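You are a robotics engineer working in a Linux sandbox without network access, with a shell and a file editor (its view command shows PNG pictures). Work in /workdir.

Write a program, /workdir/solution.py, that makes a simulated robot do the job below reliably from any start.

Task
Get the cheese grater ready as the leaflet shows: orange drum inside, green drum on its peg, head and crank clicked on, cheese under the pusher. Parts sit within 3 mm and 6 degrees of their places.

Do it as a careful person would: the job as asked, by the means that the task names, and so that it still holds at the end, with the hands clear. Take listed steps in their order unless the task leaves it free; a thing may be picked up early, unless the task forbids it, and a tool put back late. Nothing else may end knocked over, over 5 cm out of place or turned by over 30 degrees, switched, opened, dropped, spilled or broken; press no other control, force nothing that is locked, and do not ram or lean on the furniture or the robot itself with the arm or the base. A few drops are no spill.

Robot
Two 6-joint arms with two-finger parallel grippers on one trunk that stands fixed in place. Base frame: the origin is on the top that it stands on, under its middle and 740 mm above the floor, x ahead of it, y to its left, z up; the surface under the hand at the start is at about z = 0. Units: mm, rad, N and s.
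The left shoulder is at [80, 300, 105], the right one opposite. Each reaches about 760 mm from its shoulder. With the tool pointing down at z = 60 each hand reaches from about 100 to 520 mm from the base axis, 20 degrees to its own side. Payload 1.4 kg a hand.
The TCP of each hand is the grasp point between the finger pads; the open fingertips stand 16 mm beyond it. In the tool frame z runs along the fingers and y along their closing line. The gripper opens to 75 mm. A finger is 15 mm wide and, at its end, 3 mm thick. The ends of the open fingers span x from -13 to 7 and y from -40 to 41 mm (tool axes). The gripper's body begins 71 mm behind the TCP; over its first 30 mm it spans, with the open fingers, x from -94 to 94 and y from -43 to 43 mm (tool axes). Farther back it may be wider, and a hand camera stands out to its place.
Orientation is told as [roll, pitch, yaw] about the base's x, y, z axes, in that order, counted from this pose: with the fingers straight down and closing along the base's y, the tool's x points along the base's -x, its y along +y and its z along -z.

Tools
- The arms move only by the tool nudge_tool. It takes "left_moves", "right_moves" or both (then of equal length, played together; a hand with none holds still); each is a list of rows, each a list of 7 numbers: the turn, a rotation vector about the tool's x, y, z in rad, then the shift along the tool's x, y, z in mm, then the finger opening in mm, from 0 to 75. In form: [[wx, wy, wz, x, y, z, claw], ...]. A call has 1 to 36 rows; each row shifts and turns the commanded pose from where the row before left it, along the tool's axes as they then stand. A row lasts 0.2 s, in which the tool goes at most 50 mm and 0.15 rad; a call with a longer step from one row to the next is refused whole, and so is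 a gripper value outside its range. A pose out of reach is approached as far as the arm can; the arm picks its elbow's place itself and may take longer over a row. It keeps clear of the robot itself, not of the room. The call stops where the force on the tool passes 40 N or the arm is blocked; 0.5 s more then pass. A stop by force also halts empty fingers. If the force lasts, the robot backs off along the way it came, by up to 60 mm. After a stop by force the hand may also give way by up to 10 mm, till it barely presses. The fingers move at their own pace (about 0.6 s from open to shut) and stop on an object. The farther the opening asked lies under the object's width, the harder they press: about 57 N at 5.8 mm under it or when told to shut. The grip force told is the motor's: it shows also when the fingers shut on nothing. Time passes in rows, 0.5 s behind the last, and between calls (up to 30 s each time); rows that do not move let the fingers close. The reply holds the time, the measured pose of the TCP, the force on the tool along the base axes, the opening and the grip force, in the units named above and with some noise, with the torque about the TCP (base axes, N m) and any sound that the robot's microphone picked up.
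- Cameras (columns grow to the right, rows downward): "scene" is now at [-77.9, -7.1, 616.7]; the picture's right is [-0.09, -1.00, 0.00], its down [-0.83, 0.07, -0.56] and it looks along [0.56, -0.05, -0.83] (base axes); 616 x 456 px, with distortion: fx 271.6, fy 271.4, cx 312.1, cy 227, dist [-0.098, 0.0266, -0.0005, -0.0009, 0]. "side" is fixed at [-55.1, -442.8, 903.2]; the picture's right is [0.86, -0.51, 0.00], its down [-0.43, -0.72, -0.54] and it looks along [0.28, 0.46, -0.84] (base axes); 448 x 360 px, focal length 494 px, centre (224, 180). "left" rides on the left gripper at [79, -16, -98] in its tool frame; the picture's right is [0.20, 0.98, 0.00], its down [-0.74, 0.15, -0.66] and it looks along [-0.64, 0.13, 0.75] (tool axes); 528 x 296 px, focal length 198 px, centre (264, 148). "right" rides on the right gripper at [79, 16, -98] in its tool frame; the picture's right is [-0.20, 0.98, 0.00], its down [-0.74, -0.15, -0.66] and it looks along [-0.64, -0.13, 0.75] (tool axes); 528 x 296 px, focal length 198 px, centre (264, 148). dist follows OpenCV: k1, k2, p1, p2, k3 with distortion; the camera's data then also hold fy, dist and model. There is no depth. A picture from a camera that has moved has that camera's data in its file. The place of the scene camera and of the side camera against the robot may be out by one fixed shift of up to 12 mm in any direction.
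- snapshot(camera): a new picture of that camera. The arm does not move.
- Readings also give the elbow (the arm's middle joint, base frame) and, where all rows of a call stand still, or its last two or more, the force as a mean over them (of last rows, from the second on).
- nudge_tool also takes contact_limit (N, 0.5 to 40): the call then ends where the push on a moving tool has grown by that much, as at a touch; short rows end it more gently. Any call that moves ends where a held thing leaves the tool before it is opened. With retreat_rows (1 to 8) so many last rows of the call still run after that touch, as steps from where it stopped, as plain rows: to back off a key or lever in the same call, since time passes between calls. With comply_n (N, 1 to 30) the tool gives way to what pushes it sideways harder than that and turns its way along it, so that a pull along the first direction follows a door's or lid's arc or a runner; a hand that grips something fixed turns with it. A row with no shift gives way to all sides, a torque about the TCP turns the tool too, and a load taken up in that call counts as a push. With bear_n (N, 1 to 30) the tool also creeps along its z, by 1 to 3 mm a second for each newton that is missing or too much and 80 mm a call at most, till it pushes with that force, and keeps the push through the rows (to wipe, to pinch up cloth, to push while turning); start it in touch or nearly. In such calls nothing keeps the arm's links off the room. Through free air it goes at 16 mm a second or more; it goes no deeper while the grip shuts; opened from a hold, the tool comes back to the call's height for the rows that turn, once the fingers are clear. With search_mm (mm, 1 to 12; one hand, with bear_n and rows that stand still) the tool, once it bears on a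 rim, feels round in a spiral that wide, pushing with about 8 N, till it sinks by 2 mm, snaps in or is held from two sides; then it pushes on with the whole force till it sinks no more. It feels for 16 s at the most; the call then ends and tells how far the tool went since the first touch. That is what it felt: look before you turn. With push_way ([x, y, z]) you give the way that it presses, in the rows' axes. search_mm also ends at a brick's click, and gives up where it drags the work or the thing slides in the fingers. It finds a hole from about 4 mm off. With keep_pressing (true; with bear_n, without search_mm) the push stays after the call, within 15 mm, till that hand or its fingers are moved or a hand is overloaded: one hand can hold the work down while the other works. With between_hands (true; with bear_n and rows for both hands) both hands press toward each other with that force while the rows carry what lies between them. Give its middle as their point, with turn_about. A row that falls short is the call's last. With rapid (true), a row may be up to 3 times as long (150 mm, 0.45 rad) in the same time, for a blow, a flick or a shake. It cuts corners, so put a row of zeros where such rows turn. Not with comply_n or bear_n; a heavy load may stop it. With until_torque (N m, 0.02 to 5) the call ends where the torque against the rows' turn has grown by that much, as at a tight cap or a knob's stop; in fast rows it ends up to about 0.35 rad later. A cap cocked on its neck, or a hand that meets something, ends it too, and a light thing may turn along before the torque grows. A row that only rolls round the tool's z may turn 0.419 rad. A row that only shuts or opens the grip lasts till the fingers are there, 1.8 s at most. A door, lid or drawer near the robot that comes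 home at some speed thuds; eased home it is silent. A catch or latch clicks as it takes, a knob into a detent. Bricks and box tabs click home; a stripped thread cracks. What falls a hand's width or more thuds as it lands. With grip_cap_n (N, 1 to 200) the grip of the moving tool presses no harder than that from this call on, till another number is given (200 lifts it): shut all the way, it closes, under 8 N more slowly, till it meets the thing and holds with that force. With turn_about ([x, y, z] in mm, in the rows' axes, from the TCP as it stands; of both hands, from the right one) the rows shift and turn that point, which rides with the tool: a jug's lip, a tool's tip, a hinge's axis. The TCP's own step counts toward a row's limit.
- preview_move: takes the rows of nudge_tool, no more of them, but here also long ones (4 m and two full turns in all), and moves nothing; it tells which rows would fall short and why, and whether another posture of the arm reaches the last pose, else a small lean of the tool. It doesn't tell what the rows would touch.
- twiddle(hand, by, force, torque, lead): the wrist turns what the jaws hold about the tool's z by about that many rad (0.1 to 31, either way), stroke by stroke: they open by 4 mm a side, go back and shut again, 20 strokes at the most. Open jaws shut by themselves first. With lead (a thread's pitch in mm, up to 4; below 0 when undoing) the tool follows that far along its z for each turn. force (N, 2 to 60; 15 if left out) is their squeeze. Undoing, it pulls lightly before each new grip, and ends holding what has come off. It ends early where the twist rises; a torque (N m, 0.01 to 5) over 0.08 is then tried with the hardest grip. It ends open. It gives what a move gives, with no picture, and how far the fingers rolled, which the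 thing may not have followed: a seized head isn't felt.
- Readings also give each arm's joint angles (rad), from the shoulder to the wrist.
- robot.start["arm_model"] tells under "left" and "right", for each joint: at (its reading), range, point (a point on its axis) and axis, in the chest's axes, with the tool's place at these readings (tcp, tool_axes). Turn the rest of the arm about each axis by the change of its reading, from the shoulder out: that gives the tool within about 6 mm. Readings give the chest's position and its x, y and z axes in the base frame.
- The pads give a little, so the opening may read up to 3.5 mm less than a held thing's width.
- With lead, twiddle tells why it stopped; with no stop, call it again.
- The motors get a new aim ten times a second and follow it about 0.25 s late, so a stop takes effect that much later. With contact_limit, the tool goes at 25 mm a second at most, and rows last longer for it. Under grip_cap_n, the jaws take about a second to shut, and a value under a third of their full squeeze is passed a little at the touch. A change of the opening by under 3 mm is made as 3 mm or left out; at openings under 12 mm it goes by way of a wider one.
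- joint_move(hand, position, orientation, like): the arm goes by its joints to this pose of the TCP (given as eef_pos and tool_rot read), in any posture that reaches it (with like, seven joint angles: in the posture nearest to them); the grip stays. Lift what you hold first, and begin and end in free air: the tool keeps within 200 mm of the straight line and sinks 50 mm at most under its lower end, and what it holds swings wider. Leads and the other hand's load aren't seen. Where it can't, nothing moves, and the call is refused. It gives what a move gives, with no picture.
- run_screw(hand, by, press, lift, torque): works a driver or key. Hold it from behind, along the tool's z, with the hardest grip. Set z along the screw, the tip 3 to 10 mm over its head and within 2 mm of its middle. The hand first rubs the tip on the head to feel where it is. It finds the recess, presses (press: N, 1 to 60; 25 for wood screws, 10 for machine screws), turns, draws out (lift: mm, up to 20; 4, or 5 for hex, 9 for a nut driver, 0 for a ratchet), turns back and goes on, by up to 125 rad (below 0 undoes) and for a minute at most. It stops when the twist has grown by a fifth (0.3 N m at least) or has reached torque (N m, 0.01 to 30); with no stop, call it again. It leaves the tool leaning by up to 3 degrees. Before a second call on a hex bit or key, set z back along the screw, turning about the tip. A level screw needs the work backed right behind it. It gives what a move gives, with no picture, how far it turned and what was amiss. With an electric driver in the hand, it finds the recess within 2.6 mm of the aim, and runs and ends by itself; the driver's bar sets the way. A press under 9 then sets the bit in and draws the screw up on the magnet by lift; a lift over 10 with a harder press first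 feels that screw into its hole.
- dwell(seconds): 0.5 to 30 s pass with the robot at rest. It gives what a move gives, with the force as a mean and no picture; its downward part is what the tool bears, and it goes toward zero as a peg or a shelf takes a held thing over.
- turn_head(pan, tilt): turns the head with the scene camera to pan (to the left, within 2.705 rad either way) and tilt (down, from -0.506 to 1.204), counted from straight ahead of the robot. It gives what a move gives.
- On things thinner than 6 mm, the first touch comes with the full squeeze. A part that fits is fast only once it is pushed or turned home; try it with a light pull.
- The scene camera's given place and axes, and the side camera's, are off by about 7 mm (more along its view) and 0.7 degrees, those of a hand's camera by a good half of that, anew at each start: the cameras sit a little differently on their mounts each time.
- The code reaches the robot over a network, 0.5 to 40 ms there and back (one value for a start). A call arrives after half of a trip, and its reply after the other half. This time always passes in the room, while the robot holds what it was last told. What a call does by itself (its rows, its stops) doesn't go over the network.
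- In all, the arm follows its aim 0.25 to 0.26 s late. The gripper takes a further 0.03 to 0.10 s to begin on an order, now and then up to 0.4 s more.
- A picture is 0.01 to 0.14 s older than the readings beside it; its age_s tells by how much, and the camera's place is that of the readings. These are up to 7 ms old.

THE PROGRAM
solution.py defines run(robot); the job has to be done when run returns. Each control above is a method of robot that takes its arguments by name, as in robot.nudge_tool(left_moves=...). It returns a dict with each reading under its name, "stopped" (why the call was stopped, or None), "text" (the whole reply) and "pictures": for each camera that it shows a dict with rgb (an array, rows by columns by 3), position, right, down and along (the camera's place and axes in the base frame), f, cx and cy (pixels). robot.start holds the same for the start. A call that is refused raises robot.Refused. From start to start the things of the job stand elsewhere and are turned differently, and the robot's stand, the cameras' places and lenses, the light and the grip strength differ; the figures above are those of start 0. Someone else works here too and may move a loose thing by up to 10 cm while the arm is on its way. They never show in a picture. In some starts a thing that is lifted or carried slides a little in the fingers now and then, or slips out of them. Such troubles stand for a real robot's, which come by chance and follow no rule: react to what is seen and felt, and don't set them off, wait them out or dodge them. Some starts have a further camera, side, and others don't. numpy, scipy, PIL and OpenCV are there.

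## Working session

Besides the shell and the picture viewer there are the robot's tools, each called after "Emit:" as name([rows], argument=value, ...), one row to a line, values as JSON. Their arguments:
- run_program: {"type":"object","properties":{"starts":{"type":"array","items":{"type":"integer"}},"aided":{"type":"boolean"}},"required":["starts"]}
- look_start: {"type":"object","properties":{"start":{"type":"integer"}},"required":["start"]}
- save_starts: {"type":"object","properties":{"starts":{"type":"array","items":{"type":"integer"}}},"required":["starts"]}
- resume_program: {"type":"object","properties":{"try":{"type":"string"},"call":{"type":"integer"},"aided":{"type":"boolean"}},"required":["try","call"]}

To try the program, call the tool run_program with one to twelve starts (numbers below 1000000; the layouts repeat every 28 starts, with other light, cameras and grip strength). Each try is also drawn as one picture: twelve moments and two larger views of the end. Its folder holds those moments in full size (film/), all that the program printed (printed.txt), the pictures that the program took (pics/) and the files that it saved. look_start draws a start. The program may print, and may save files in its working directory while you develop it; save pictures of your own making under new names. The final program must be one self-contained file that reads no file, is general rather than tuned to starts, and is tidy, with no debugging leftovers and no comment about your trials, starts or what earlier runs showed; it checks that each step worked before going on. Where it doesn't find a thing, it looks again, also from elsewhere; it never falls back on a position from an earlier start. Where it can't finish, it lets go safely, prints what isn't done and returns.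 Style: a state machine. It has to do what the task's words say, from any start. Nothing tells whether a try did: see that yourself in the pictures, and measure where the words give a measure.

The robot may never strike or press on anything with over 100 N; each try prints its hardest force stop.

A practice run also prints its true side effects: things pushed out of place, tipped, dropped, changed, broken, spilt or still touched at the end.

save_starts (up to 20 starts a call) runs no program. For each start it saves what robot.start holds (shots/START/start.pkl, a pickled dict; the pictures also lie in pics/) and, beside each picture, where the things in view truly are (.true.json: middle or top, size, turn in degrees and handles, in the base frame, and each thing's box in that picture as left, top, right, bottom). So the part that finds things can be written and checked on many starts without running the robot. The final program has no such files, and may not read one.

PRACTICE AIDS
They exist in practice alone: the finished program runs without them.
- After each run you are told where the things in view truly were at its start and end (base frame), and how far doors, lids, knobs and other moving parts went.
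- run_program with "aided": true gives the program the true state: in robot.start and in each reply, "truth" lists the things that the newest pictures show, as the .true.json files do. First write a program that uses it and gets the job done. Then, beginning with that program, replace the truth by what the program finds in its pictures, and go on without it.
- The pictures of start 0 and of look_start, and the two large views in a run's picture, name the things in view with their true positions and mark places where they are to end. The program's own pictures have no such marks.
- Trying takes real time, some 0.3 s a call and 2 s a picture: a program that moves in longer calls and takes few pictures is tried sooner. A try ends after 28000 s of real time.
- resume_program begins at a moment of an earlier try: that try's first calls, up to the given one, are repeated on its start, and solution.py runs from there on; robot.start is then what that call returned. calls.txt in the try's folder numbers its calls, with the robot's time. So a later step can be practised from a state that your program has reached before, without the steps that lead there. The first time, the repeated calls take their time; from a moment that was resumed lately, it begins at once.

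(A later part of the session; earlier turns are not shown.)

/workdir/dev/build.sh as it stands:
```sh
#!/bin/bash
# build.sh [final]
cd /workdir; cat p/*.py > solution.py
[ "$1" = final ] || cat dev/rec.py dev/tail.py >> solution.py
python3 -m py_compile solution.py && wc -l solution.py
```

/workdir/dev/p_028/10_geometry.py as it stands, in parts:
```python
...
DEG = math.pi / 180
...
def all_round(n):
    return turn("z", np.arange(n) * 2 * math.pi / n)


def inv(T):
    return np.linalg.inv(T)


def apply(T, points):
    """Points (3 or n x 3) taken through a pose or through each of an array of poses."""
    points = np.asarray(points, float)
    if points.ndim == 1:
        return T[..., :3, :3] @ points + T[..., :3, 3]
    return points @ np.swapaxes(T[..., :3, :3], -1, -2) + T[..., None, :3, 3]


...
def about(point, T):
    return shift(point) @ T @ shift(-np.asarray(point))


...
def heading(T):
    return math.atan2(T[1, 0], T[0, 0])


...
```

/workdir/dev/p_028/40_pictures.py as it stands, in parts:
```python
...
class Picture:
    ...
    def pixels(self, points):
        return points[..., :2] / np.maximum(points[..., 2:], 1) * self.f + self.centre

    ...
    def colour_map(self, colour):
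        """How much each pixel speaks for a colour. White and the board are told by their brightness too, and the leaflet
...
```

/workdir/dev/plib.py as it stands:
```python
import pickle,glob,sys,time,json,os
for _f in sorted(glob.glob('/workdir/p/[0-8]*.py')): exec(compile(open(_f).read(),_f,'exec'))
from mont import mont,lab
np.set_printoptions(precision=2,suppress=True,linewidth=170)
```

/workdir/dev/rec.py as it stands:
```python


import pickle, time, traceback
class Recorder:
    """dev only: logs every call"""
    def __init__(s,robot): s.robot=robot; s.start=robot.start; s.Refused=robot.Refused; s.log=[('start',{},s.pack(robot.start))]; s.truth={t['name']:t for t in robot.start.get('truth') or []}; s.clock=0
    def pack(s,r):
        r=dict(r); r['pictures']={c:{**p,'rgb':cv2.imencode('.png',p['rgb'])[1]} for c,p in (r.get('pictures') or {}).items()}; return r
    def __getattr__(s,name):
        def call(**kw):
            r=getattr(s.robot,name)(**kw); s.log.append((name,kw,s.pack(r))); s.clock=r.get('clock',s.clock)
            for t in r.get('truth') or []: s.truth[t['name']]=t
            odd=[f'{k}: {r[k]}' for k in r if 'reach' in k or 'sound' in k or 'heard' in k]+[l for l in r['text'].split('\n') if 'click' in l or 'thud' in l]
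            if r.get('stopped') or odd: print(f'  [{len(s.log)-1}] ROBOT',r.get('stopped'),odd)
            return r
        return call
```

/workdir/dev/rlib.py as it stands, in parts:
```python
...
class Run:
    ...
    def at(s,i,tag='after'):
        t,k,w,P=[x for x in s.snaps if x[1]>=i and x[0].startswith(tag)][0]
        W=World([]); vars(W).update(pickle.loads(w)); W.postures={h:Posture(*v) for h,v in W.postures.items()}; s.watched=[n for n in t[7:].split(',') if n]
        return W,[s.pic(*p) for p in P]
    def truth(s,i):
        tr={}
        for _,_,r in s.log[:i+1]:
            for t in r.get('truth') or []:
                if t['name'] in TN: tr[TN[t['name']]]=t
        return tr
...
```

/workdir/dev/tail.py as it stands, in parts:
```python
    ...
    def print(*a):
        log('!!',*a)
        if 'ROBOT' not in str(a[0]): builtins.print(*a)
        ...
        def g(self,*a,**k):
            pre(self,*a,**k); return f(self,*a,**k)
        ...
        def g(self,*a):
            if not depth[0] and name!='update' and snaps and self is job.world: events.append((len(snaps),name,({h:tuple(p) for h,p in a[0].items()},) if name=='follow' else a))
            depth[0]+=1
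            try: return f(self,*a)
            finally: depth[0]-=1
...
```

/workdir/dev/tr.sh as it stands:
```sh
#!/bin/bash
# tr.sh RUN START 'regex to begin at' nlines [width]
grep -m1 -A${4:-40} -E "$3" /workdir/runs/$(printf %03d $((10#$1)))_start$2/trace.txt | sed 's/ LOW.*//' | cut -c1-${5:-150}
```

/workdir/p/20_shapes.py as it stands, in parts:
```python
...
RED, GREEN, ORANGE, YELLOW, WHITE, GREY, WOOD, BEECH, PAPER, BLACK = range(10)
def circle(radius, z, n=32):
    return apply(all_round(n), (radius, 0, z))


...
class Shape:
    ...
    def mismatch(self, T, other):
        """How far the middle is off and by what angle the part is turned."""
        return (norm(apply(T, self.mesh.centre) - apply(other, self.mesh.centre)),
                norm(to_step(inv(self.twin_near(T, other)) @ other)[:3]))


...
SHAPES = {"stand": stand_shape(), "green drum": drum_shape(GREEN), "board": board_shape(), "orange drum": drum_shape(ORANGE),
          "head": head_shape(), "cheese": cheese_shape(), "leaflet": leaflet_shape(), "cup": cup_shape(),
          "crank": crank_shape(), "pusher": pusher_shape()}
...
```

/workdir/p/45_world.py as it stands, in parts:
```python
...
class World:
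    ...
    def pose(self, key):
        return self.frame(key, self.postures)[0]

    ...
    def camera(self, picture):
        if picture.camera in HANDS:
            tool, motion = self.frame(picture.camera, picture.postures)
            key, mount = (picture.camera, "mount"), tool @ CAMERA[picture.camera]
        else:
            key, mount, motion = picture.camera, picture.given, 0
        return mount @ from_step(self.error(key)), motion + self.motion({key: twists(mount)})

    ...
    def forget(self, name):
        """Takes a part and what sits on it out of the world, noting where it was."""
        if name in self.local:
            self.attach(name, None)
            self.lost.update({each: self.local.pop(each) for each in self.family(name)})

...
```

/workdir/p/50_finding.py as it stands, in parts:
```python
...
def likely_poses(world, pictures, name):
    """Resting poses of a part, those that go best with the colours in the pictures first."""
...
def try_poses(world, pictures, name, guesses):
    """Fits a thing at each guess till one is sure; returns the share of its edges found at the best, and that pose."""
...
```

```bash
cd /workdir/dev; paste <(grep -oE '^[0-9]+|cra[^ ]*' fake.old | tr '\n' ' ' | sed -E 's/ ([0-9]+) /\n\1 /g') <(grep -oE '^[0-9]+|cra[^ ]*' fake.out | tr '\n' ' '| sed -E 's/ ([0-9]+) /\n\1 /g') | tr '\n' ';'; echo; grep -h 'TAKE.*crank' ../runs/02[78]*/trace.txt | sed -E 's/.*crank (.*) z\(.*/\1/' | sort | awk '{print $2,$4,$5,$6,$7,$8}' | tr '\n' ';'
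```

```text
0 cra~R9 craR7	0 cra~R9 craR7;1 craR4	1 craR4;2 craR3	2 craR3;3 craR3	3 craR3;4 craR4	4 craR4;5 cra~R9 craR7	5 cra~R9 craR7;6 craR3	6 craR3;7 cra~R9 craR7	7 cra~R9 craR7;8 craR4	8 craR5;9 craR4	9 craR4;10 cra~R9 craR7	10 cra~R9 craR7;11 craR4	11 craR4;12 craR5	12 craR5;13 craR4	13 craR4;14 cra~R8 craR6	14 cra~R8 craR6;15 craR2	15 craR2;16 craR5	16 craR5;17 craR6	17 cra~R9 craR7;18 craR4	18 craR4;19 cra~R9 craR7	19 cra~R9 craR7;20 craR3	20 craR3;21 craR4	21 craR4;22 craR8	22 craR8;23 craR5	23 cra~R8 craR6;24 cra~R9 craR7	24 cra~R9 craR7;25 cra~R8 craR7	25 cra~R8 craR7;26 craR3	26 craR3;27 cra~R9 craR7 	27 cra~R9 craR7 ;
seated=False 2.5 w26 at(0.0 0.0 20.5);seated=False 8.2 w26 at(0.0 0.0 20.5);seated=False 8.6 w22 at(65.3 0.0 37.0);seated=False 8.7 w22 at(65.3 0.0 37.0);seated=False 8.8 w22 at(65.3 0.0 37.0);seated=False 8.8 w22 at(65.3 4.5 35.8);seated=False 9.0 w22 at(65.3 0.0 37.0);seated=False 9.2 w22 at(65.3 0.0 37.0);seated=False 9.3 w22 at(65.3 0.0 37.0);seated=True 2.4 w26 at(-1.6 -0.9 20.3);seated=True 2.5 w26 at(-3.7 0.0 19.7);seated=True 2.6 w26 at(-1.9 0.0 20.3);seated=True 2.6 w26 at(-3.2 -1.8 19.7);seated=True 2.6 w26 at(-3.2 -1.8 19.7);seated=True 2.7 w26 at(-1.6 -0.9 20.3);seated=True 2.7 w26 at(-1.6 -0.9 20.3);seated=True 2.7 w26 at(-1.9 0.0 20.3);seated=True 2.8 w26 at(-3.7 0.0 19.7);seated=True 2.9 w26 at(-3.2 -1.8 19.7);seated=True 2.9 w26 at(-3.2 1.8 19.7);seated=True 3.0 w26 at(-1.6 -0.9 20.3);seated=True 3.0 w26 at(-3.2 -1.8 19.7);seated=True 3.1 w26 at(-3.2 1.8 19.7);seated=True 3.3 w26 at(-1.6 -0.9 20.3);seated=True 3.3 w26 at(-3.7 0.0 19.7);seated=True 3.4 w26 at(-1.6 -0.9 20.3);seated=True 3.4 w26 at(-3.7 0.0 19.7);seated=True 3.7 w26 at(-3.7 0.0 19.7);seated=True 3.8 w26 at(-1.6 -0.9 20.3);seated=True 4.0 w26 at(-1.6 -0.9 20.3);seated=True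 4.7 w26 at(-1.9 0.0 20.3);seated=True 5.3 w26 at(-3.2 -1.8 19.7);seated=True 8.2 w26 at(-1.6 0.9 20.3);
```

```bash
cd /workdir; bash dev/build.sh; cp -r p dev/p_029
```

```text
2257 solution.py
```

Emit:
run_program(starts=[44,46,49,50,52,53,54,56,61,63,64,65], aided=true)

```text
start 44: the program ran to its end; ended at 770 s after 483 calls; force stops 0; side effects: none; picture: runs/029_start44/film.png
truly, at the start (base frame, mm): grater stand middle [295.0, -159.0, 66.0], turned 96.0 degrees; catch cup middle [399.0, 32.0, 41.0], turned -100.0 degrees; coarse drum middle [205.0, 308.0, 28.0], turned -159.0 degrees; fine drum middle [451.0, -231.0, 73.0], turned 104.0 degrees; cheddar cube middle [387.0, -399.0, 30.0], turned -125.0 degrees; food pusher middle [343.0, 276.0, 21.0], turned 161.0 degrees; grater head middle [270.0, 127.0, 83.0], turned -15.0 degrees; grater crank middle [192.0, -383.0, 34.0], turned -178.0 degrees; short beech board middle [331.0, -137.0, 6.0], turned -88.0 degrees; cheese grater leaflet middle [610.0, -122.0, 133.0], turned -87.0 degrees
truly, at the end (base frame, mm): grater stand middle [306.0, -54.0, 66.0], turned -103.0 degrees; catch cup middle [282.0, 1.0, 59.0], turned -82.0 degrees; coarse drum middle [265.0, -80.0, 155.0], turned -13.0 degrees; fine drum middle [349.0, -100.0, 91.0], turned 134.0 degrees; cheddar cube middle [263.0, -86.0, 200.0], turned -17.0 degrees; food pusher middle [264.0, -85.0, 250.0], turned 77.0 degrees; grater head middle [265.0, -79.0, 168.0], turned -103.0 degrees; grater crank middle [248.0, -147.0, 124.0], turned 157.0 degrees; short beech board middle [331.0, -137.0, 6.0], turned -88.0 degrees
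The grater is ready.
calls 484 clock 770 cpu 121

start 46: the program ran to its end; ended at 759 s after 466 calls; force stops 0; side effects: none; picture: runs/029_start46/film.png
truly, at the start (base frame, mm): grater stand middle [277.0, -169.0, 66.0], turned -90.0 degrees; catch cup middle [352.0, 21.0, 41.0], turned 148.0 degrees; coarse drum middle [295.0, 202.0, 73.0], turned -37.0 degrees; fine drum middle [449.0, -280.0, 73.0], turned 85.0 degrees; cheddar cube middle [326.0, -322.0, 30.0], turned 147.0 degrees; food pusher middle [446.0, 140.0, 44.0], turned 60.0 degrees; grater head middle [203.0, 61.0, 83.0], turned 57.0 degrees; grater crank middle [251.0, -359.0, 35.0], turned 50.0 degrees; short beech board middle [335.0, -125.0, 6.0], turned -90.0 degrees; cheese grater leaflet middle [598.0, -95.0, 133.0], turned -91.0 degrees
truly, at the end (base frame, mm): grater stand middle [348.0, -49.0, 66.0], turned -103.0 degrees; catch cup middle [325.0, 7.0, 59.0], turned 133.0 degrees; coarse drum middle [307.0, -75.0, 156.0], turned -9.0 degrees; fine drum middle [393.0, -95.0, 91.0], turned 115.0 degrees; cheddar cube middle [306.0, -80.0, 200.0], turned -104.0 degrees; food pusher middle [308.0, -82.0, 250.0], turned 76.0 degrees; grater head middle [307.0, -74.0, 168.0], turned -104.0 degrees; grater crank middle [290.0, -142.0, 123.0], turned 55.0 degrees; short beech board middle [335.0, -125.0, 6.0], turned -90.0 degrees
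The grater is ready.
calls 467 clock 759 cpu 114

start 49: the program ran to its end; ended at 1350 s after 835 calls; force stops 0; side effects: none; picture: runs/029_start49/film.png
truly, at the start (base frame, mm): grater stand middle [259.0, -15.0, 66.0], turned 121.0 degrees; catch cup middle [402.0, 169.0, 41.0], turned -93.0 degrees; coarse drum middle [177.0, 409.0, 28.0], turned -145.0 degrees; fine drum middle [410.0, -230.0, 73.0], turned -149.0 degrees; cheddar cube middle [439.0, -312.0, 30.0], turned -25.0 degrees; food pusher middle [363.0, 293.0, 44.0], turned -33.0 degrees; grater head middle [467.0, 288.0, 83.0], turned 124.0 degrees; grater crank middle [336.0, -317.0, 35.0], turned 31.0 degrees; short beech board middle [323.0, -17.0, 6.0], turned -93.0 degrees; cheese grater leaflet middle [596.0, -41.0, 133.0], turned -90.0 degrees
truly, at the end (base frame, mm): grater stand middle [309.0, -5.0, 66.0], turned -102.0 degrees; catch cup middle [286.0, 49.0, 59.0], turned -125.0 degrees; coarse drum middle [268.0, -32.0, 156.0], turned -13.0 degrees; fine drum middle [353.0, -51.0, 91.0], turned -133.0 degrees; cheddar cube middle [266.0, -40.0, 201.0], turned 78.0 degrees; food pusher middle [268.0, -41.0, 251.0], turned -100.0 degrees; grater head middle [269.0, -31.0, 168.0], turned -101.0 degrees; grater crank middle [254.0, -99.0, 123.0], turned 126.0 degrees; short beech board middle [322.0, -19.0, 6.0], turned -93.0 degrees
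fit: the crank does not go home
take: the fingers do not get round the crank
take: the fingers do not get round the crank
The grater is ready.
calls 836 clock 1350 cpu 161

start 50: the program ran to its end; ended at 660 s after 408 calls; force stops 0; side effects: none; picture: runs/029_start50/film.png
truly, at the start (base frame, mm): grater stand middle [203.0, 30.0, 64.0], turned -79.0 degrees; catch cup middle [399.0, 265.0, 41.0], turned -89.0 degrees; coarse drum middle [165.0, 512.0, 28.0], turned 10.0 degrees; fine drum middle [441.0, -92.0, 73.0], turned -131.0 degrees; cheddar cube middle [446.0, -264.0, 30.0], turned -106.0 degrees; food pusher middle [192.0, 263.0, 44.0], turned 120.0 degrees; grater head middle [464.0, 401.0, 83.0], turned 79.0 degrees; grater crank middle [327.0, -131.0, 35.0], turned -7.0 degrees; short beech board middle [334.0, 73.0, 6.0], turned -89.0 degrees; cheese grater leaflet middle [612.0, 92.0, 133.0], turned -90.0 degrees; green napkin middle [424.0, -660.0, 17.0], its own corners [[508.0, -719.0, 3.0], [439.0, -671.0, 1.0], [324.0, -587.0, 1.0], [425.0, -709.0, 40.0]], 19% lying open; red napkin middle [179.0, -669.0, 19.0], its own corners [[229.0, -734.0, 1.0], [243.0, -616.0, 2.0], [156.0, -545.0, 1.0], [120.0, -793.0, 1.0]], 32% lying open
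truly, at the end (base frame, mm): grater stand middle [316.0, 23.0, 66.0], turned -103.0 degrees; catch cup middle [294.0, 78.0, 59.0], turned -140.0 degrees; coarse drum middle [274.0, -2.0, 155.0], turned 167.0 degrees; fine drum middle [360.0, -22.0, 91.0], turned -114.0 degrees; cheddar cube middle [273.0, -4.0, 200.0], turned -13.0 degrees; food pusher middle [271.0, -7.0, 250.0], turned 77.0 degrees; grater head middle [274.0, -1.0, 168.0], turned -103.0 degrees; grater crank middle [259.0, -70.0, 124.0], turned -13.0 degrees; short beech board middle [334.0, 73.0, 6.0], turned -89.0 degrees; red napkin middle [179.0, -669.0, 19.0], its own corners [[229.0, -734.0, 1.0], [243.0, -616.0, 2.0], [156.0, -545.0, 1.0], [120.0, -793.0, 1.0]], 32% lying open
The grater is ready.
calls 409 clock 660 cpu 99

start 52: the program ran to its end; ended at 805 s after 482 calls; force stops 0; side effects: none; picture: runs/029_start52/film.png
truly, at the start (base frame, mm): grater stand middle [236.0, -193.0, 66.0], turned -178.0 degrees; catch cup middle [336.0, 13.0, 41.0], turned 140.0 degrees; coarse drum middle [184.0, 157.0, 73.0], turned 37.0 degrees; fine drum middle [314.0, -364.0, 73.0], turned -61.0 degrees; cheddar cube middle [346.0, -506.0, 30.0], turned -106.0 degrees; food pusher middle [395.0, 187.0, 44.0], turned 142.0 degrees; grater head middle [182.0, -7.0, 83.0], turned -139.0 degrees; grater crank middle [286.0, -529.0, 35.0], turned -104.0 degrees; cheese grater leaflet middle [568.0, -253.0, 133.0], turned -89.0 degrees; short beech board middle [287.0, -165.0, 6.0], turned -90.0 degrees
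truly, at the end (base frame, mm): grater stand middle [306.0, 30.0, 66.0], turned -102.0 degrees; catch cup middle [283.0, 85.0, 59.0], turned 62.0 degrees; coarse drum middle [264.0, 3.0, 156.0], turned -10.0 degrees; fine drum middle [352.0, -14.0, 91.0], turned -1.0 degrees; cheddar cube middle [264.0, -5.0, 200.0], turned -12.0 degrees; food pusher middle [263.0, -4.0, 250.0], turned 79.0 degrees; grater head middle [265.0, 4.0, 168.0], turned -101.0 degrees; grater crank middle [252.0, -64.0, 123.0], turned 53.0 degrees; short beech board middle [287.0, -165.0, 6.0], turned -90.0 degrees; cheese grater leaflet middle [568.0, -253.0, 133.0], turned -89.0 degrees
The grater is ready.
calls 483 clock 805 cpu 122

start 53: the program ran to its end; ended at 712 s after 461 calls; force stops 0; side effects: none; picture: runs/029_start53/film.png
truly, at the start (base frame, mm): grater stand middle [189.0, -53.0, 63.0], turned -16.0 degrees; catch cup middle [400.0, 154.0, 41.0], turned -92.0 degrees; coarse drum middle [552.0, 293.0, 28.0], turned 94.0 degrees; fine drum middle [398.0, -187.0, 73.0], turned 7.0 degrees; cheddar cube middle [290.0, -263.0, 30.0], turned -133.0 degrees; food pusher middle [222.0, 329.0, 44.0], turned -152.0 degrees; grater head middle [251.0, 201.0, 83.0], turned 44.0 degrees; grater crank middle [380.0, -343.0, 35.0], turned -40.0 degrees; short beech board middle [324.0, -34.0, 6.0], turned -92.0 degrees; cheese grater leaflet middle [609.0, -29.0, 133.0], turned -91.0 degrees
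truly, at the end (base frame, mm): grater stand middle [313.0, -24.0, 66.0], turned -103.0 degrees; catch cup middle [290.0, 30.0, 59.0], turned -145.0 degrees; coarse drum middle [272.0, -50.0, 155.0], turned -14.0 degrees; fine drum middle [357.0, -71.0, 91.0], turned 21.0 degrees; cheddar cube middle [272.0, -53.0, 200.0], turned -103.0 degrees; food pusher middle [272.0, -57.0, 250.0], turned 76.0 degrees; grater head middle [272.0, -49.0, 168.0], turned -104.0 degrees; grater crank middle [256.0, -117.0, 124.0], turned -10.0 degrees; short beech board middle [324.0, -34.0, 6.0], turned -92.0 degrees
The grater is ready.
calls 462 clock 712 cpu 110

start 54: the program ran to its end; ended at 880 s after 509 calls; force stops 0; side effects: none; picture: runs/029_start54/film.png
truly, at the start (base frame, mm): grater stand middle [283.0, -119.0, 66.0], turned -8.0 degrees; catch cup middle [404.0, 67.0, 41.0], turned -92.0 degrees; coarse drum middle [206.0, 212.0, 73.0], turned 86.0 degrees; fine drum middle [366.0, -281.0, 73.0], turned -11.0 degrees; cheddar cube middle [250.0, -417.0, 30.0], turned 134.0 degrees; food pusher middle [535.0, 232.0, 21.0], turned -56.0 degrees; grater head middle [352.0, 384.0, 43.0], turned 37.0 degrees; grater crank middle [198.0, -256.0, 35.0], turned -173.0 degrees; short beech board middle [326.0, -120.0, 6.0], turned -92.0 degrees; cheese grater leaflet middle [615.0, -120.0, 133.0], turned -91.0 degrees
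truly, at the end (base frame, mm): grater stand middle [317.0, 5.0, 66.0], turned -104.0 degrees; catch cup middle [295.0, 60.0, 59.0], turned -120.0 degrees; coarse drum middle [275.0, -21.0, 155.0], turned -18.0 degrees; fine drum middle [361.0, -43.0, 91.0], turned 35.0 degrees; cheddar cube middle [272.0, -29.0, 200.0], turned -14.0 degrees; food pusher middle [273.0, -27.0, 250.0], turned -104.0 degrees; grater head middle [276.0, -20.0, 168.0], turned -104.0 degrees; grater crank middle [259.0, -88.0, 123.0], turned -1.0 degrees; short beech board middle [326.0, -120.0, 6.0], turned -92.0 degrees
The grater is ready.
calls 510 clock 880 cpu 129

start 56: the program ran to its end; ended at 848 s after 507 calls; force stops 0; side effects: none; picture: runs/029_start56/film.png
truly, at the start (base frame, mm): grater stand middle [312.0, -101.0, 66.0], turned -89.0 degrees; catch cup middle [372.0, 94.0, 41.0], turned -171.0 degrees; coarse drum middle [111.0, 163.0, 28.0], turned -92.0 degrees; fine drum middle [411.0, -242.0, 73.0], turned -91.0 degrees; cheddar cube middle [153.0, -139.0, 18.0], turned -12.0 degrees; food pusher middle [365.0, 246.0, 44.0], turned 110.0 degrees; grater head middle [270.0, 95.0, 83.0], turned -89.0 degrees; grater crank middle [204.0, -303.0, 35.0], turned -27.0 degrees; short beech board middle [332.0, -101.0, 6.0], turned -89.0 degrees; cheese grater leaflet middle [613.0, -153.0, 133.0], turned -88.0 degrees
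truly, at the end (base frame, mm): grater stand middle [313.0, -79.0, 66.0], turned -95.0 degrees; catch cup middle [282.0, -28.0, 59.0], turned 175.0 degrees; coarse drum middle [275.0, -110.0, 155.0], turned 174.0 degrees; fine drum middle [362.0, -120.0, 91.0], turned -62.0 degrees; cheddar cube middle [276.0, -117.0, 200.0], turned -154.0 degrees; food pusher middle [274.0, -118.0, 250.0], turned 84.0 degrees; grater head middle [275.0, -110.0, 168.0], turned -96.0 degrees; grater crank middle [268.0, -178.0, 123.0], turned 59.0 degrees; short beech board middle [332.0, -101.0, 6.0], turned -89.0 degrees
take: the pusher is not where it was
The grater is ready.
calls 508 clock 848 cpu 119

start 61: the program ran to its end; ended at 783 s after 493 calls; force stops 0; side effects: none; picture: runs/029_start61/film.png
truly, at the start (base frame, mm): grater stand middle [206.0, -83.0, 64.0], turned 0.0 degrees; catch cup middle [383.0, 127.0, 41.0], turned -89.0 degrees; coarse drum middle [199.0, 221.0, 73.0], turned -74.0 degrees; fine drum middle [351.0, -219.0, 73.0], turned 89.0 degrees; cheddar cube middle [254.0, -398.0, 30.0], turned 25.0 degrees; food pusher middle [343.0, 272.0, 44.0], turned 32.0 degrees; grater head middle [277.0, 80.0, 83.0], turned -86.0 degrees; grater crank middle [192.0, -257.0, 35.0], turned -9.0 degrees; short beech board middle [317.0, -64.0, 6.0], turned -89.0 degrees; cheese grater leaflet middle [602.0, -88.0, 133.0], turned -87.0 degrees
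truly, at the end (base frame, mm): grater stand middle [295.0, -25.0, 66.0], turned -103.0 degrees; catch cup middle [271.0, 30.0, 59.0], turned -96.0 degrees; coarse drum middle [253.0, -51.0, 155.0], turned 168.0 degrees; fine drum middle [338.0, -70.0, 91.0], turned 119.0 degrees; cheddar cube middle [250.0, -58.0, 200.0], turned 168.0 degrees; food pusher middle [250.0, -57.0, 250.0], turned -101.0 degrees; grater head middle [253.0, -49.0, 168.0], turned -101.0 degrees; grater crank middle [238.0, -118.0, 123.0], turned 148.0 degrees; short beech board middle [317.0, -64.0, 6.0], turned -89.0 degrees
The grater is ready.
calls 494 clock 783 cpu 129

start 63: the program ran to its end; ended at 989 s after 505 calls; force stops 0; side effects: none; picture: runs/029_start63/film.png
truly, at the start (base frame, mm): grater stand middle [152.0, -135.0, 63.0], turned 3.0 degrees; catch cup middle [372.0, -53.0, 41.0], turned -13.0 degrees; coarse drum middle [158.0, 209.0, 73.0], turned 91.0 degrees; fine drum middle [355.0, -192.0, 73.0], turned 54.0 degrees; cheddar cube middle [250.0, -264.0, 30.0], turned 33.0 degrees; food pusher middle [246.0, 46.0, 44.0], turned 3.0 degrees; grater head middle [152.0, 113.0, 83.0], turned 73.0 degrees; grater crank middle [160.0, -384.0, 35.0], turned 19.0 degrees; short beech board middle [279.0, -89.0, 6.0], turned -88.0 degrees; cheese grater leaflet middle [567.0, -84.0, 133.0], turned -89.0 degrees
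truly, at the end (base frame, mm): grater stand middle [285.0, -29.0, 66.0], turned -103.0 degrees; catch cup middle [261.0, 25.0, 59.0], turned -11.0 degrees; coarse drum middle [237.0, 178.0, 40.0], turned 150.0 degrees; fine drum middle [328.0, -75.0, 91.0], turned 84.0 degrees; cheddar cube middle [250.0, -264.0, 30.0], turned 33.0 degrees; food pusher middle [443.0, -512.0, 32.0], turned -30.0 degrees; grater head middle [244.0, -54.0, 168.0], turned -104.0 degrees; grater crank middle [160.0, -384.0, 35.0], turned 19.0 degrees; short beech board middle [279.0, -89.0, 6.0], turned -88.0 degrees
take: the pusher is not where it was
survey: not found: pusher
survey: not found: pusher
take: stopped in row 7 (right hand): the held thing left the tool; the commanded pose is now the measured one
set_aside: a pose is out of the right arm's reach
take: stopped in row 6 (left hand): the held thing left the tool; the commanded pose is now the measured one
Not done: orange drum, crank, cheese, pusher
calls 506 clock 989 cpu 130

start 64: the program ran to its end; ended at 872 s after 497 calls; force stops 0; side effects: none; picture: runs/029_start64/film.png
truly, at the start (base frame, mm): grater stand middle [223.0, -158.0, 66.0], turned 91.0 degrees; catch cup middle [353.0, 28.0, 41.0], turned -92.0 degrees; coarse drum middle [270.0, 176.0, 73.0], turned 160.0 degrees; fine drum middle [334.0, -338.0, 73.0], turned -102.0 degrees; cheddar cube middle [289.0, -538.0, 25.0], turned -140.0 degrees; food pusher middle [244.0, 67.0, 44.0], turned -79.0 degrees; grater head middle [537.0, 148.0, 43.0], turned 116.0 degrees; grater crank middle [228.0, -343.0, 35.0], turned -65.0 degrees; cheese grater leaflet middle [547.0, -178.0, 133.0], turned -91.0 degrees; short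 beech board middle [277.0, -159.0, 6.0], turned -92.0 degrees
truly, at the end (base frame, mm): grater stand middle [281.0, -27.0, 66.0], turned -103.0 degrees; catch cup middle [257.0, 28.0, 59.0], turned -90.0 degrees; coarse drum middle [239.0, -53.0, 155.0], turned -14.0 degrees; fine drum middle [326.0, -74.0, 91.0], turned -57.0 degrees; cheddar cube middle [238.0, -60.0, 200.0], turned -14.0 degrees; food pusher middle [240.0, -60.0, 250.0], turned -104.0 degrees; grater head middle [240.0, -52.0, 168.0], turned -104.0 degrees; grater crank middle [224.0, -120.0, 123.0], turned 28.0 degrees; short beech board middle [277.0, -160.0, 6.0], turned -92.0 degrees; cheese grater leaflet middle [547.0, -178.0, 133.0], turned -91.0 degrees
The grater is ready.
calls 498 clock 872 cpu 128

start 65: the program ran to its end; ended at 724 s after 436 calls; force stops 0; side effects: none; picture: runs/029_start65/film.png
truly, at the start (base frame, mm): grater stand middle [204.0, -89.0, 64.0], turned -4.0 degrees; catch cup middle [401.0, 147.0, 41.0], turned -90.0 degrees; coarse drum middle [324.0, 402.0, 28.0], turned 171.0 degrees; fine drum middle [373.0, -205.0, 73.0], turned -26.0 degrees; cheddar cube middle [413.0, -322.0, 30.0], turned 63.0 degrees; food pusher middle [145.0, 270.0, 21.0], turned -153.0 degrees; grater head middle [271.0, 154.0, 83.0], turned -90.0 degrees; grater crank middle [257.0, -363.0, 35.0], turned -118.0 degrees; short beech board middle [331.0, -43.0, 6.0], turned -90.0 degrees; cheese grater leaflet middle [589.0, 21.0, 133.0], turned -92.0 degrees
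truly, at the end (base frame, mm): grater stand middle [315.0, -30.0, 66.0], turned -103.0 degrees; catch cup middle [292.0, 25.0, 59.0], turned -153.0 degrees; coarse drum middle [273.0, -56.0, 155.0], turned -13.0 degrees; fine drum middle [359.0, -75.0, 91.0], turned -11.0 degrees; cheddar cube middle [271.0, -65.0, 200.0], turned 168.0 degrees; food pusher middle [273.0, -64.0, 250.0], turned 77.0 degrees; grater head middle [274.0, -55.0, 168.0], turned -103.0 degrees; grater crank middle [258.0, -123.0, 123.0], turned 48.0 degrees; short beech board middle [331.0, -43.0, 6.0], turned -90.0 degrees
The grater is ready.
calls 437 clock 724 cpu 112
```

```bash
cd /workdir; grep -E '^[A-Z_]+ \[|!!|claw' runs/029_start63/trace.txt | grep -vE '^(CHOOSE|RELEASE|FIT)|claw [a-z]+ [1-9]' | cut -c1-200
```

```text
RISE [0] t=0 cpu=0
SURVEY [1] t=2 cpu=0
TAKE [33] t=77 cpu=33 cup right seated=False cost 0.1 w4 at(42.1 -1.6 50.7) z(0.1 0.3 -1.0)->(0.3 -0.2 -1.0) (366.5 -52.6 11.8)->(275.0 -540.0 0.0)
  [42] claw right 0 -> 4.3 force 51.2
SET_ASIDE [44] t=120 cpu=34
TAKE [55] t=137 cpu=36 pusher left seated=False cost 0.6 w46 at(-0.7 0.0 61.9) z(0.2 0.0 -1.0)->(0.2 0.0 -1.0) (240.3 47.5 12.8)->(425.0 345.0 -0.3)
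!! take: the pusher is not where it was
RECOVER [62] t=146 cpu=38
SURVEY [67] t=154 cpu=38
!! survey: not found: pusher
RECOVER [98] t=230 cpu=49
SURVEY [99] t=237 cpu=49
!! survey: not found: pusher
RECOVER [129] t=310 cpu=58
SURVEY [130] t=317 cpu=58
TAKE [162] t=389 cpu=67 pusher right seated=False cost 0.5 w46 at(-1.4 0.0 61.8) z(0.3 0.0 -0.9)->(0.3 -0.2 -0.9) (314.2 10.1 12.7)->(440.0 -510.0 -0.3)
  [174] claw right 0 -> 45.1 force 51.3
SET_ASIDE [176] t=412 cpu=69
TAKE [187] t=428 cpu=72 stand right seated=False cost 1.6 w51 at(40.1 -35.3 78.0) z(0.0 -0.0 -1.0)->(0.0 0.0 -1.0) (148.8 -134.1 11.0)->(278.0 -26.0 12.0)
  [194] claw right 0 -> 51.7 force 50.6
!!   [195] ROBOT stopped in row 7 (right hand): the held thing left the tool; the commanded pose is now the measured one []
!! take: stopped in row 7 (right hand): the held thing left the tool; the commanded pose is now the measured one
RECOVER [195] t=443 cpu=73
SURVEY [200] t=453 cpu=73
TAKE [231] t=524 cpu=83 stand right seated=False cost 1.5 w51 at(40.1 -35.3 78.0) z(0.0 -0.0 -1.0)->(0.0 0.0 -1.0) (153.6 -130.9 11.1)->(278.0 -26.0 12.0)
  [238] claw right 0 -> 51.9 force 50.8
SET_ASIDE [240] t=542 cpu=84
!! set_aside: a pose is out of the right arm's reach
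RECOVER [242] t=546 cpu=84
SURVEY [248] t=555 cpu=85
TAKE [279] t=630 cpu=93 stand right seated=False cost 1.4 w51 at(40.1 -35.3 78.0) z(0.0 0.0 -1.0)->(0.0 0.0 -1.0) (165.5 -116.8 11.9)->(278.0 -26.0 12.0)
  [286] claw right 0 -> 51.7 force 51.5
SET_ASIDE [288] t=647 cpu=94
TAKE [301] t=667 cpu=97 cup right seated=True cost 0.0 w4 at(42.1 -1.6 50.7) z(0.3 -0.2 -1.0)->(0.1 0.3 -1.0) (273.7 -541.7 1.6)->(256.0 28.0 31.7)
  [308] claw right 0 -> 4.8 force 51.3
TAKE [338] t=720 cpu=105 green drum right seated=True cost 0.1 w54 at(-2.1 0.0 81.6) z(0.3 0.1 -0.9)->(0.2 0.2 -0.9) (350.0 -190.6 13.1)->(324.2 -72.9 30.9)
  [349] claw right 0 -> 52.7 force 50.7
TAKE [380] t=765 cpu=111 head left seated=False cost 6.2 w51 at(7.2 1.0 121.7) z(0.5 -0.1 -0.9)->(0.4 -0.2 -0.9) (147.2 114.8 12.7)->(440.0 330.0 0.0)
  [386] claw left 0 -> 51.6 force 50.8
SET_ASIDE [388] t=781 cpu=113
TAKE [399] t=797 cpu=114 head left seated=True cost 1.3 w45 at(5.7 0.0 121.3) z(0.4 0.7 -0.6)->(-0.2 -0.7 -0.6) (438.5 331.4 1.4)->(238.6 -51.4 98.2)
  [406] claw left 0 -> 45.6 force 50.9
!!   [457] ROBOT None ['heard: snap']
TAKE [466] t=916 cpu=125 orange drum right seated=False cost 10.1 w54 at(3.9 0.0 59.6) z(-0.5 0.4 -0.8)->(0.4 0.7 -0.6) (152.5 210.6 13.8)->(230.2 247.4 41.4)
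  [477] claw right 0 -> 53.1 force 50.8
SET_ASIDE [479] t=940 cpu=127
TAKE [490] t=957 cpu=129 orange drum left seated=True cost 2.5 w58 at(6.8 0.0 -1.2) z(-0.1 -0.5 -0.8)->(0.6 -0.7 -0.4) (234.7 244.2 42.1)->(253.2 6.3 157.3)
  [498] claw left 0 -> 57.0 force 51.3
!!   [499] ROBOT stopped in row 6 (left hand): the held thing left the tool; the commanded pose is now the measured one []
!! take: stopped in row 6 (left hand): the held thing left the tool; the commanded pose is now the measured one
RECOVER [499] t=977 cpu=130
FINISH [504] t=984 cpu=130
REPORT [505] t=989 cpu=130
!! Not done: orange drum, crank, cheese, pusher
```

View /workdir/runs/029_start63/film.png

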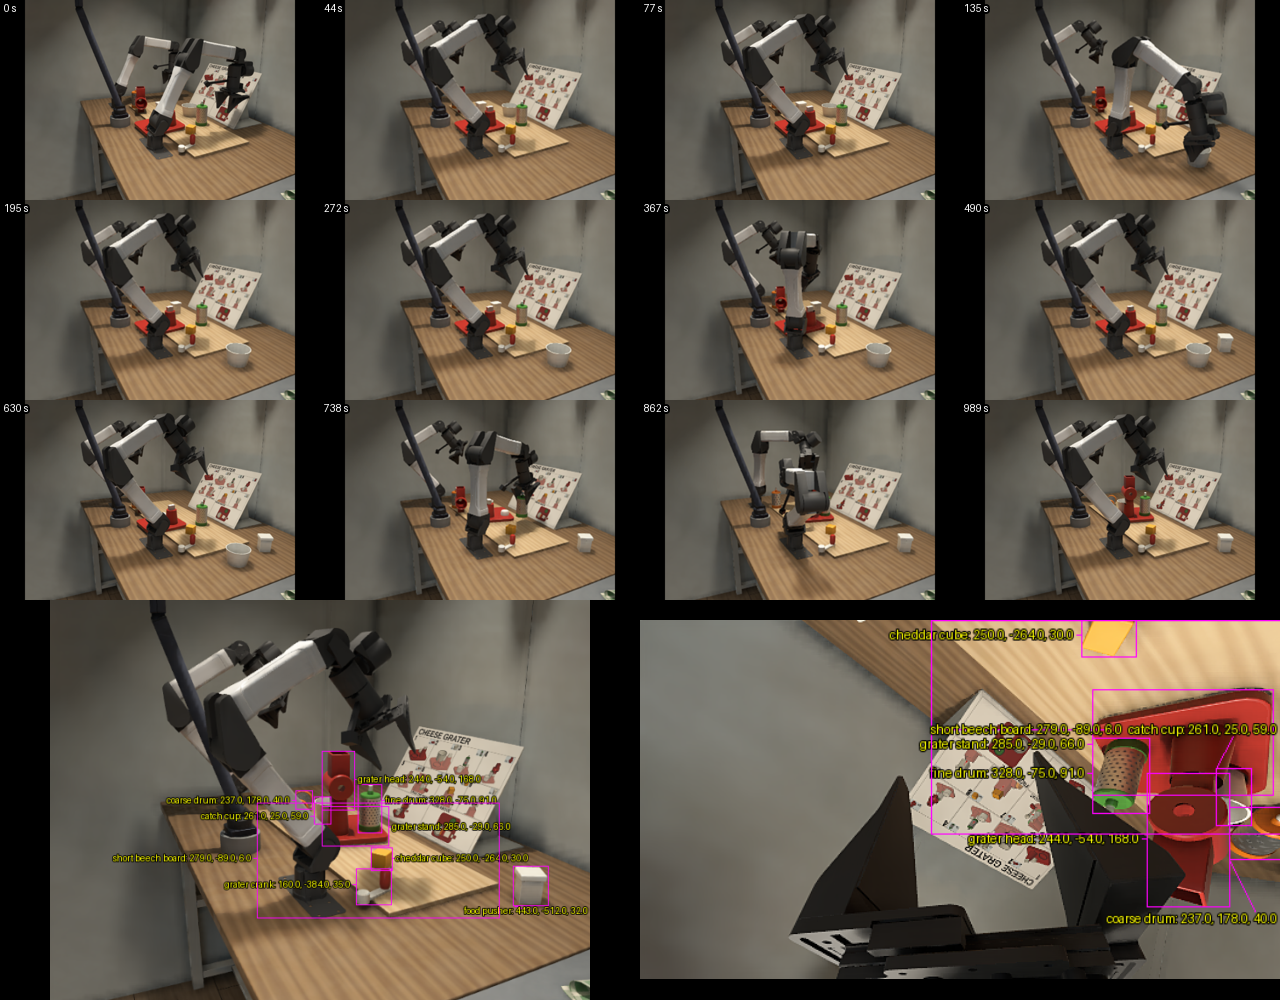

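```bash
cd /workdir; bash dev/tr.sh 29 63 'SURVEY \[67' 34 130 | grep -E 'pusher|SURV|stand'; bash dev/tr.sh 29 63 'TAKE \[187' 62 130 | grep -vE '\] (head|cup|green|orange|crank|cheese|pusher)'; cd dev; cat > t.py <<'E'
from rlib import *
import plib
R=Run(29,63)
for i in (98,129,162):
    W,P=R.at(i-2); W.forget('pusher'); print(i,len(P),R.truth(i)['pusher']['centre'],R.truth(i)['pusher']['yaw'])
    for T in islice(likely_poses(W,P,'pusher'),12):
        s,F=try_poses(deepcopy(W),P,'pusher',[T]); print('  ',apply(T,SHAPES['pusher'].mesh.centre).round(),round(T[2,2],1),round(heading(T)/DEG),f'{s:.2f}',end=';')
    print()
E
OMP_NUM_THREADS=1 python3 t.py
```

```text
SURVEY [67] t=154 cpu=38
  [98] stand 0.81/1552 err(-5.1 1.0 2.0) dyaw -0.2 tilt 1.8/2
  [98] pusher 0.08/455 err(-78.4 38.6 1.2) dyaw 1.1 tilt 0.4/0
!! survey: not found: pusher
SURVEY [99] t=237 cpu=49
  [129] stand 0.84/1125 err(-4.9 0.9 2.0) dyaw -0.2 tilt 1.8/2
!! survey: not found: pusher
SURVEY [130] t=317 cpu=58
  [162] stand 0.83/1239 err(-5.0 1.0 2.0) dyaw -0.2 tilt 1.9/2
TAKE [162] t=389 cpu=67 pusher right seated=False cost 0.5 w46 at(-1.4 0.0 61.8) z(0.3 0.0 -0.9)->(0.3 -0.2 -0.9) (314.2 10.1 12.7
  [164] pusher 0.89/95 err(-4.7 1.3 0.7) dyaw -0.4 tilt 0.4/0
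  [166] pusher 0.90/94 err(-4.7 1.4 0.7) dyaw -0.5 tilt 0.6/0
  [168] pusher 0.89/129 err(-4.7 1.4 0.6) dyaw -0.5 tilt 0.4/0
  [170] pusher 0.85/132 err(-4.6 1.5 0.6) dyaw -0.5 tilt 0.3/0
TAKE [187] t=428 cpu=72 stand right seated=False cost 1.6 w51 at(40.1 -35.3 78.0) z(0.0 -0.0 -1.0)->(0.0 0.0 -1.0) (148.8 -134.1 1
  [189] stand 0.91/291 err(-5.2 1.1 2.0) dyaw -0.3 tilt 2.0/2
  [191] stand 0.87/327 err(-5.3 1.1 2.0) dyaw -0.3 tilt 2.0/2
  [193] stand 0.87/328 err(-5.3 1.1 2.0) dyaw -0.3 tilt 2.0/2
  [194] claw right 0 -> 51.7 force 50.6
!!   [195] ROBOT stopped in row 7 (right hand): the held thing left the tool; the commanded pose is now the measured one []
!! take: stopped in row 7 (right hand): the held thing left the tool; the commanded pose is now the measured one
RECOVER [195] t=443 cpu=73
  [198] claw right 55 -> 54.6 force 0.0
  [199] claw right 75 -> 74.6 force 0.1
SURVEY [200] t=453 cpu=73
  [231] stand 0.14/1605 err(-23.9 11.2 79.0) dyaw 0.3 tilt 7.0/2
CHOOSE [231] t=524 cpu=81
TAKE [231] t=524 cpu=83 stand right seated=False cost 1.5 w51 at(40.1 -35.3 78.0) z(0.0 -0.0 -1.0)->(0.0 0.0 -1.0) (153.6 -130.9 1
  [233] stand 0.89/289 err(-5.1 0.2 1.1) dyaw 0.4 tilt 1.8/2
  [235] stand 0.83/328 err(-5.2 0.3 1.1) dyaw 0.4 tilt 1.8/2
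  [237] stand 0.86/330 err(-5.2 0.3 1.1) dyaw 0.4 tilt 1.7/2
  [238] claw right 0 -> 51.9 force 50.8
  [240] stand 0.84/353 err(-5.9 0.8 1.9) dyaw 0.2 tilt 16.5/17
SET_ASIDE [240] t=542 cpu=84
  [242] stand 0.88/352 err(-5.9 0.8 1.6) dyaw -0.4 tilt 8.6/9
!! set_aside: a pose is out of the right arm's reach
RECOVER [242] t=546 cpu=84
  [246] claw right 55 -> 54.8 force 0.1
  [247] claw right 75 -> 74.8 force 0.1
SURVEY [248] t=555 cpu=85
  [279] stand 0.54/1675 err(-4.8 1.0 1.8) dyaw -0.4 tilt 1.4/2
CHOOSE [279] t=630 cpu=91
TAKE [279] t=630 cpu=93 stand right seated=False cost 1.4 w51 at(40.1 -35.3 78.0) z(0.0 0.0 -1.0)->(0.0 0.0 -1.0) (165.5 -116.8 11
  [281] stand 0.90/289 err(-4.9 1.0 1.8) dyaw -0.4 tilt 1.4/2
  [283] stand 0.93/291 err(-5.0 1.1 1.7) dyaw -0.4 tilt 1.5/2
  [285] stand 0.84/324 err(-5.0 1.1 1.6) dyaw -0.4 tilt 1.5/2
  [286] claw right 0 -> 51.7 force 51.5
  [288] stand 0.86/339 err(-5.5 1.2 1.9) dyaw 0.3 tilt 9.9/10
SET_ASIDE [288] t=647 cpu=94
  [290] stand 0.87/338 err(-6.0 1.1 1.4) dyaw -0.3 tilt 1.3/1
  [292] stand 0.82/336 err(-3.8 2.1 1.6) dyaw 0.3 tilt 2.0/2
  [294] stand 0.81/334 err(-3.7 1.5 2.1) dyaw -0.5 tilt 0.5/1
RELEASE [295] t=660 cpu=95
  [297] claw right 55 -> 54.9 force 0.0
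  [298] claw right 75 -> 74.9 force 0.1
  [301] stand 0.82/409 err(-4.8 2.1 1.5) dyaw 0.3 tilt 0.5/0
CHOOSE [301] t=667 cpu=96
TAKE [301] t=667 cpu=97 cup right seated=True cost 0.0 w4 at(42.1 -1.6 50.7) z(0.3 -0.2 -1.0)->(0.1 0.3 -1.0) (273.7 -541.7 1.6)->
  [308] claw right 0 -> 4.8 force 51.3
98 16 [319.0, 9.0, 44.0] 2.0
   [ 552. -290.   21.] 0.1 120 0.25;   [ 558. -296.   36.] 0.1 150 0.21;   [ 588. -266.   21.] 0.1 0 0.30;   [ 546. -290.   32.] -1.0 15 0.24;   [ 540. -296.   32.] -1.0 45 0.32;   [ 546. -278.   36.] 0.1 -105 0.19;   [ 564. -290.   24.] 0.1 120 0.24;   [ 564. -290.   21.] 0.1 45 0.21;   [ 546. -290.   32.] -1.0 165 0.31;   [ 588. -272.   21.] 0.1 30 0.19;   [ 204. -602.   54.] 0.1 0 0.12;   [ 558. -278.   32.] -1.0 135 0.25;
129 15 [319.0, 9.0, 44.0] 2.0
   [312.  10.  51.] 0.1 -90 0.47;   [ 234. -596.   61.] 1.0 60 0.34;   [ 234. -602.   61.] 1.0 0 0.30;   [ 222. -596.   61.] 1.0 90 0.31;   [ 210. -590.   54.] 0.1 -75 0.17;   [ 192. -602.   54.] 0.1 0 0.14;   [ 228. -602.   61.] 1.0 120 0.31;   [324.  10.  51.] 0.1 0 0.32;   [ 234. -608.   61.] 1.0 150 0.33;   [318.   4.  51.] 0.1 -60 0.21;   [312.  10.  54.] 0.1 15 0.31;   [ 222. -590.   54.] 0.1 -105 0.24;
162 16 [319.0, 9.0, 44.0] 2.0
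   [564. 118.  21.] 0.1 -60 0.29;   [  66. -380.   21.] 0.1 -90 0.30;   [ 564. -296.   36.] 0.1 150 0.22;   [324.  10.  51.] 0.1 0 0.37;   [552. 118.  24.] 0.1 120 0.21;   [312.  10.  51.] 0.1 -90 0.44;   [ 588. -266.   21.] 0.1 0 0.34;   [576. 118.  21.] 0.1 -30 0.20;   [558. 124.  21.] 0.1 -90 0.29;   [318.  10.  44.] 1.0 165 0.71;   [ 564. -290.   21.] 0.1 120 0.20;   [576. 112.  24.] 0.1 90 0.33;
```

```bash
cd /workdir/dev; cat > t.py <<'E'
from rlib import *
R=Run(29,63)
W,P=R.at(96); W.forget('pusher'); ims=[]
for p in P:
    c=apply(inv(W.camera(p)[0]),(314,10,45)); u=p.pixels(c)
    if c[2]>10 and (u>0).all() and (u<p.size).all() and len(ims)<12:
        a=np.uint8(np.clip(p.rgb,0,255))[...,::-1].copy(); m=cv2.cvtColor(np.uint8(p.colour_map(WHITE)*255),cv2.COLOR_GRAY2BGR)
        for im in (a,m):
            cv2.circle(im,tuple(map(int,u)),30,(0,255,0),1); cv2.circle(im,tuple(map(int,p.pixels(apply(inv(W.camera(p)[0]),(552,-290,25))))),15,(0,0,255),1)
            ims.append(cv2.resize(im,(396,222)))
while len(ims)%4: ims.append(ims[0]*0)
cv2.imwrite('v.png',np.vstack([np.hstack(ims[k:k+4]) for k in range(0,len(ims),4)]))
print(apply(W.pose('leaflet'),SHAPES['leaflet'].mesh.centre),heading(W.pose('leaflet'))/DEG,R.truth(96)['leaflet'])
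E
OMP_NUM_THREADS=1 python3 t.py
```

```text
[545.08 -83.53 136.28] -88.76470759845216 {'name': 'cheese grater leaflet', 'centre': [567.0, -84.0, 133.0], 'size': [420.0, 193.0, 265.0], 'yaw': -89.0, 'tilt': 0, 'foot_top_z': [0.0, 265.0]}
```

View /workdir/dev/v.png

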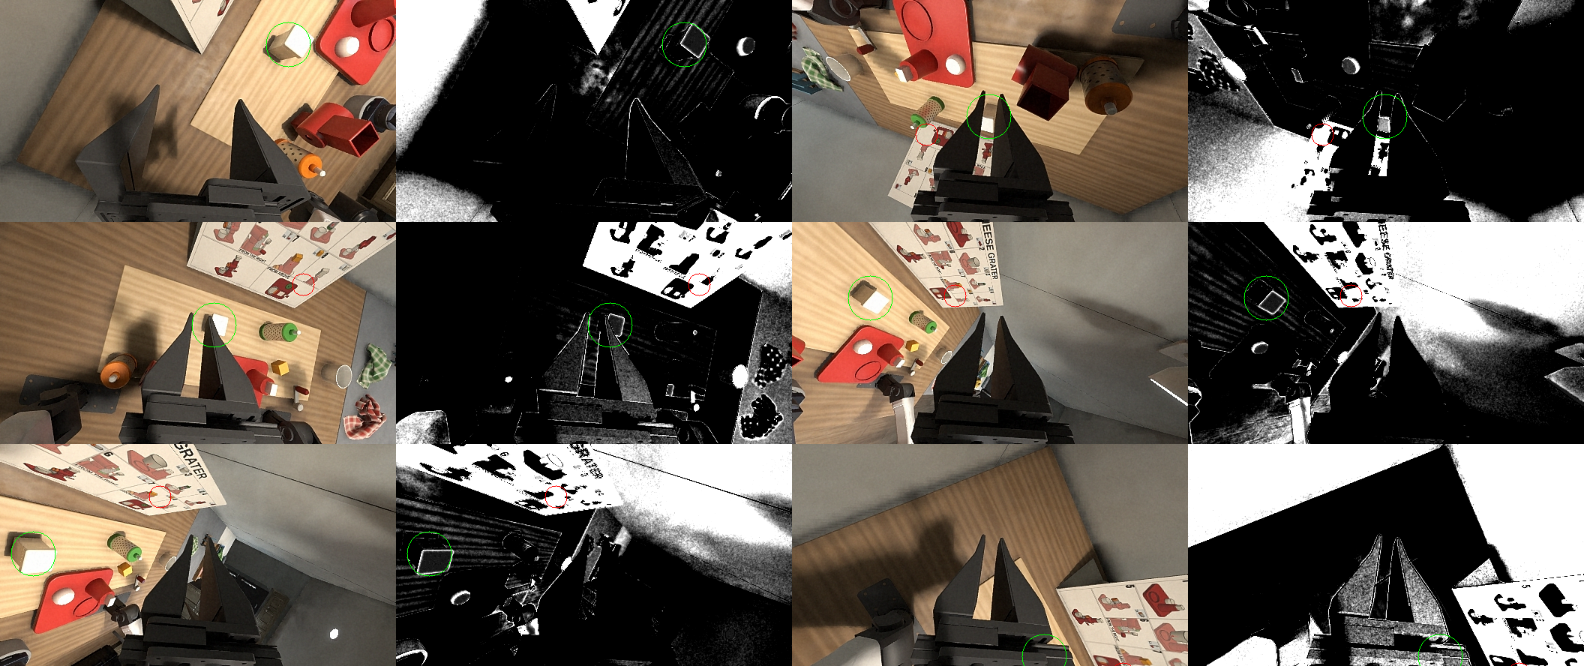

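```bash
cd /workdir/dev; cat > rank.py <<'E'
"""rank.py glob names: rank of the first good candidate for each part in the first overview"""
from rlib import *
from multiprocessing import Pool
names=[n for n in SHAPES if n[:3] in sys.argv[2]]
def one(d):
    run,start=d.split('/')[-1].split('_start'); r=Run(run,start); out={}
    W0,P=r.at(0)
    for n in names:
        if n not in W0.local: out[n]=-1; continue
        W=deepcopy(W0); T=W.pose(n)
        for m in list(SHAPES)[list(SHAPES).index(n):]: W.forget(m)
        c=list(islice(likely_poses(W,P,n),30))
        ok=[k for k,g in enumerate(c) if any(np.all(np.array(SHAPES[n].mismatch(g@about(SHAPES[n].mesh.centre,t),T))<(14,.45)) for t in all_round(4))]
        out[n]=ok[0] if ok else 99
    return d.split('/')[-1].replace('start',''),out
A=Pool(2).map(one,sorted(glob.glob('/workdir/runs/'+sys.argv[1])),1)
for n in names: print(n,len(A),'bad:',[(d,o[n]) for d,o in A if o[n]>1 or o[n]<0])
E
time OMP_NUM_THREADS=1 python3 rank.py '02[5-9]_*' cup,cra,pus,che,hea,ora,gre
```

```text
green drum 60 bad: []
orange drum 60 bad: []
head 60 bad: [('027_36', 3), ('029_54', 2), ('029_64', 12)]
cheese 60 bad: [('025_1', 99), ('025_11', -1), ('025_4', 2), ('026_1', 99), ('027_30', 99), ('027_32', 2), ('027_36', 2), ('028_29', 99), ('028_30', 99), ('029_64', 2)]
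cup 60 bad: [('025_12', 99), ('026_3', 99), ('027_12', 99)]
crank 60 bad: [('029_44', 3)]
pusher 60 bad: [('025_12', 5), ('025_13', 2), ('026_12', 4), ('026_27', 2), ('027_12', 4), ('027_41', 2), ('027_55', 2), ('028_37', 2), ('028_40', 2), ('029_63', 9), ('029_65', 2)]
real	3m21.133s
user	6m30.398s
sys	0m4.588s
```

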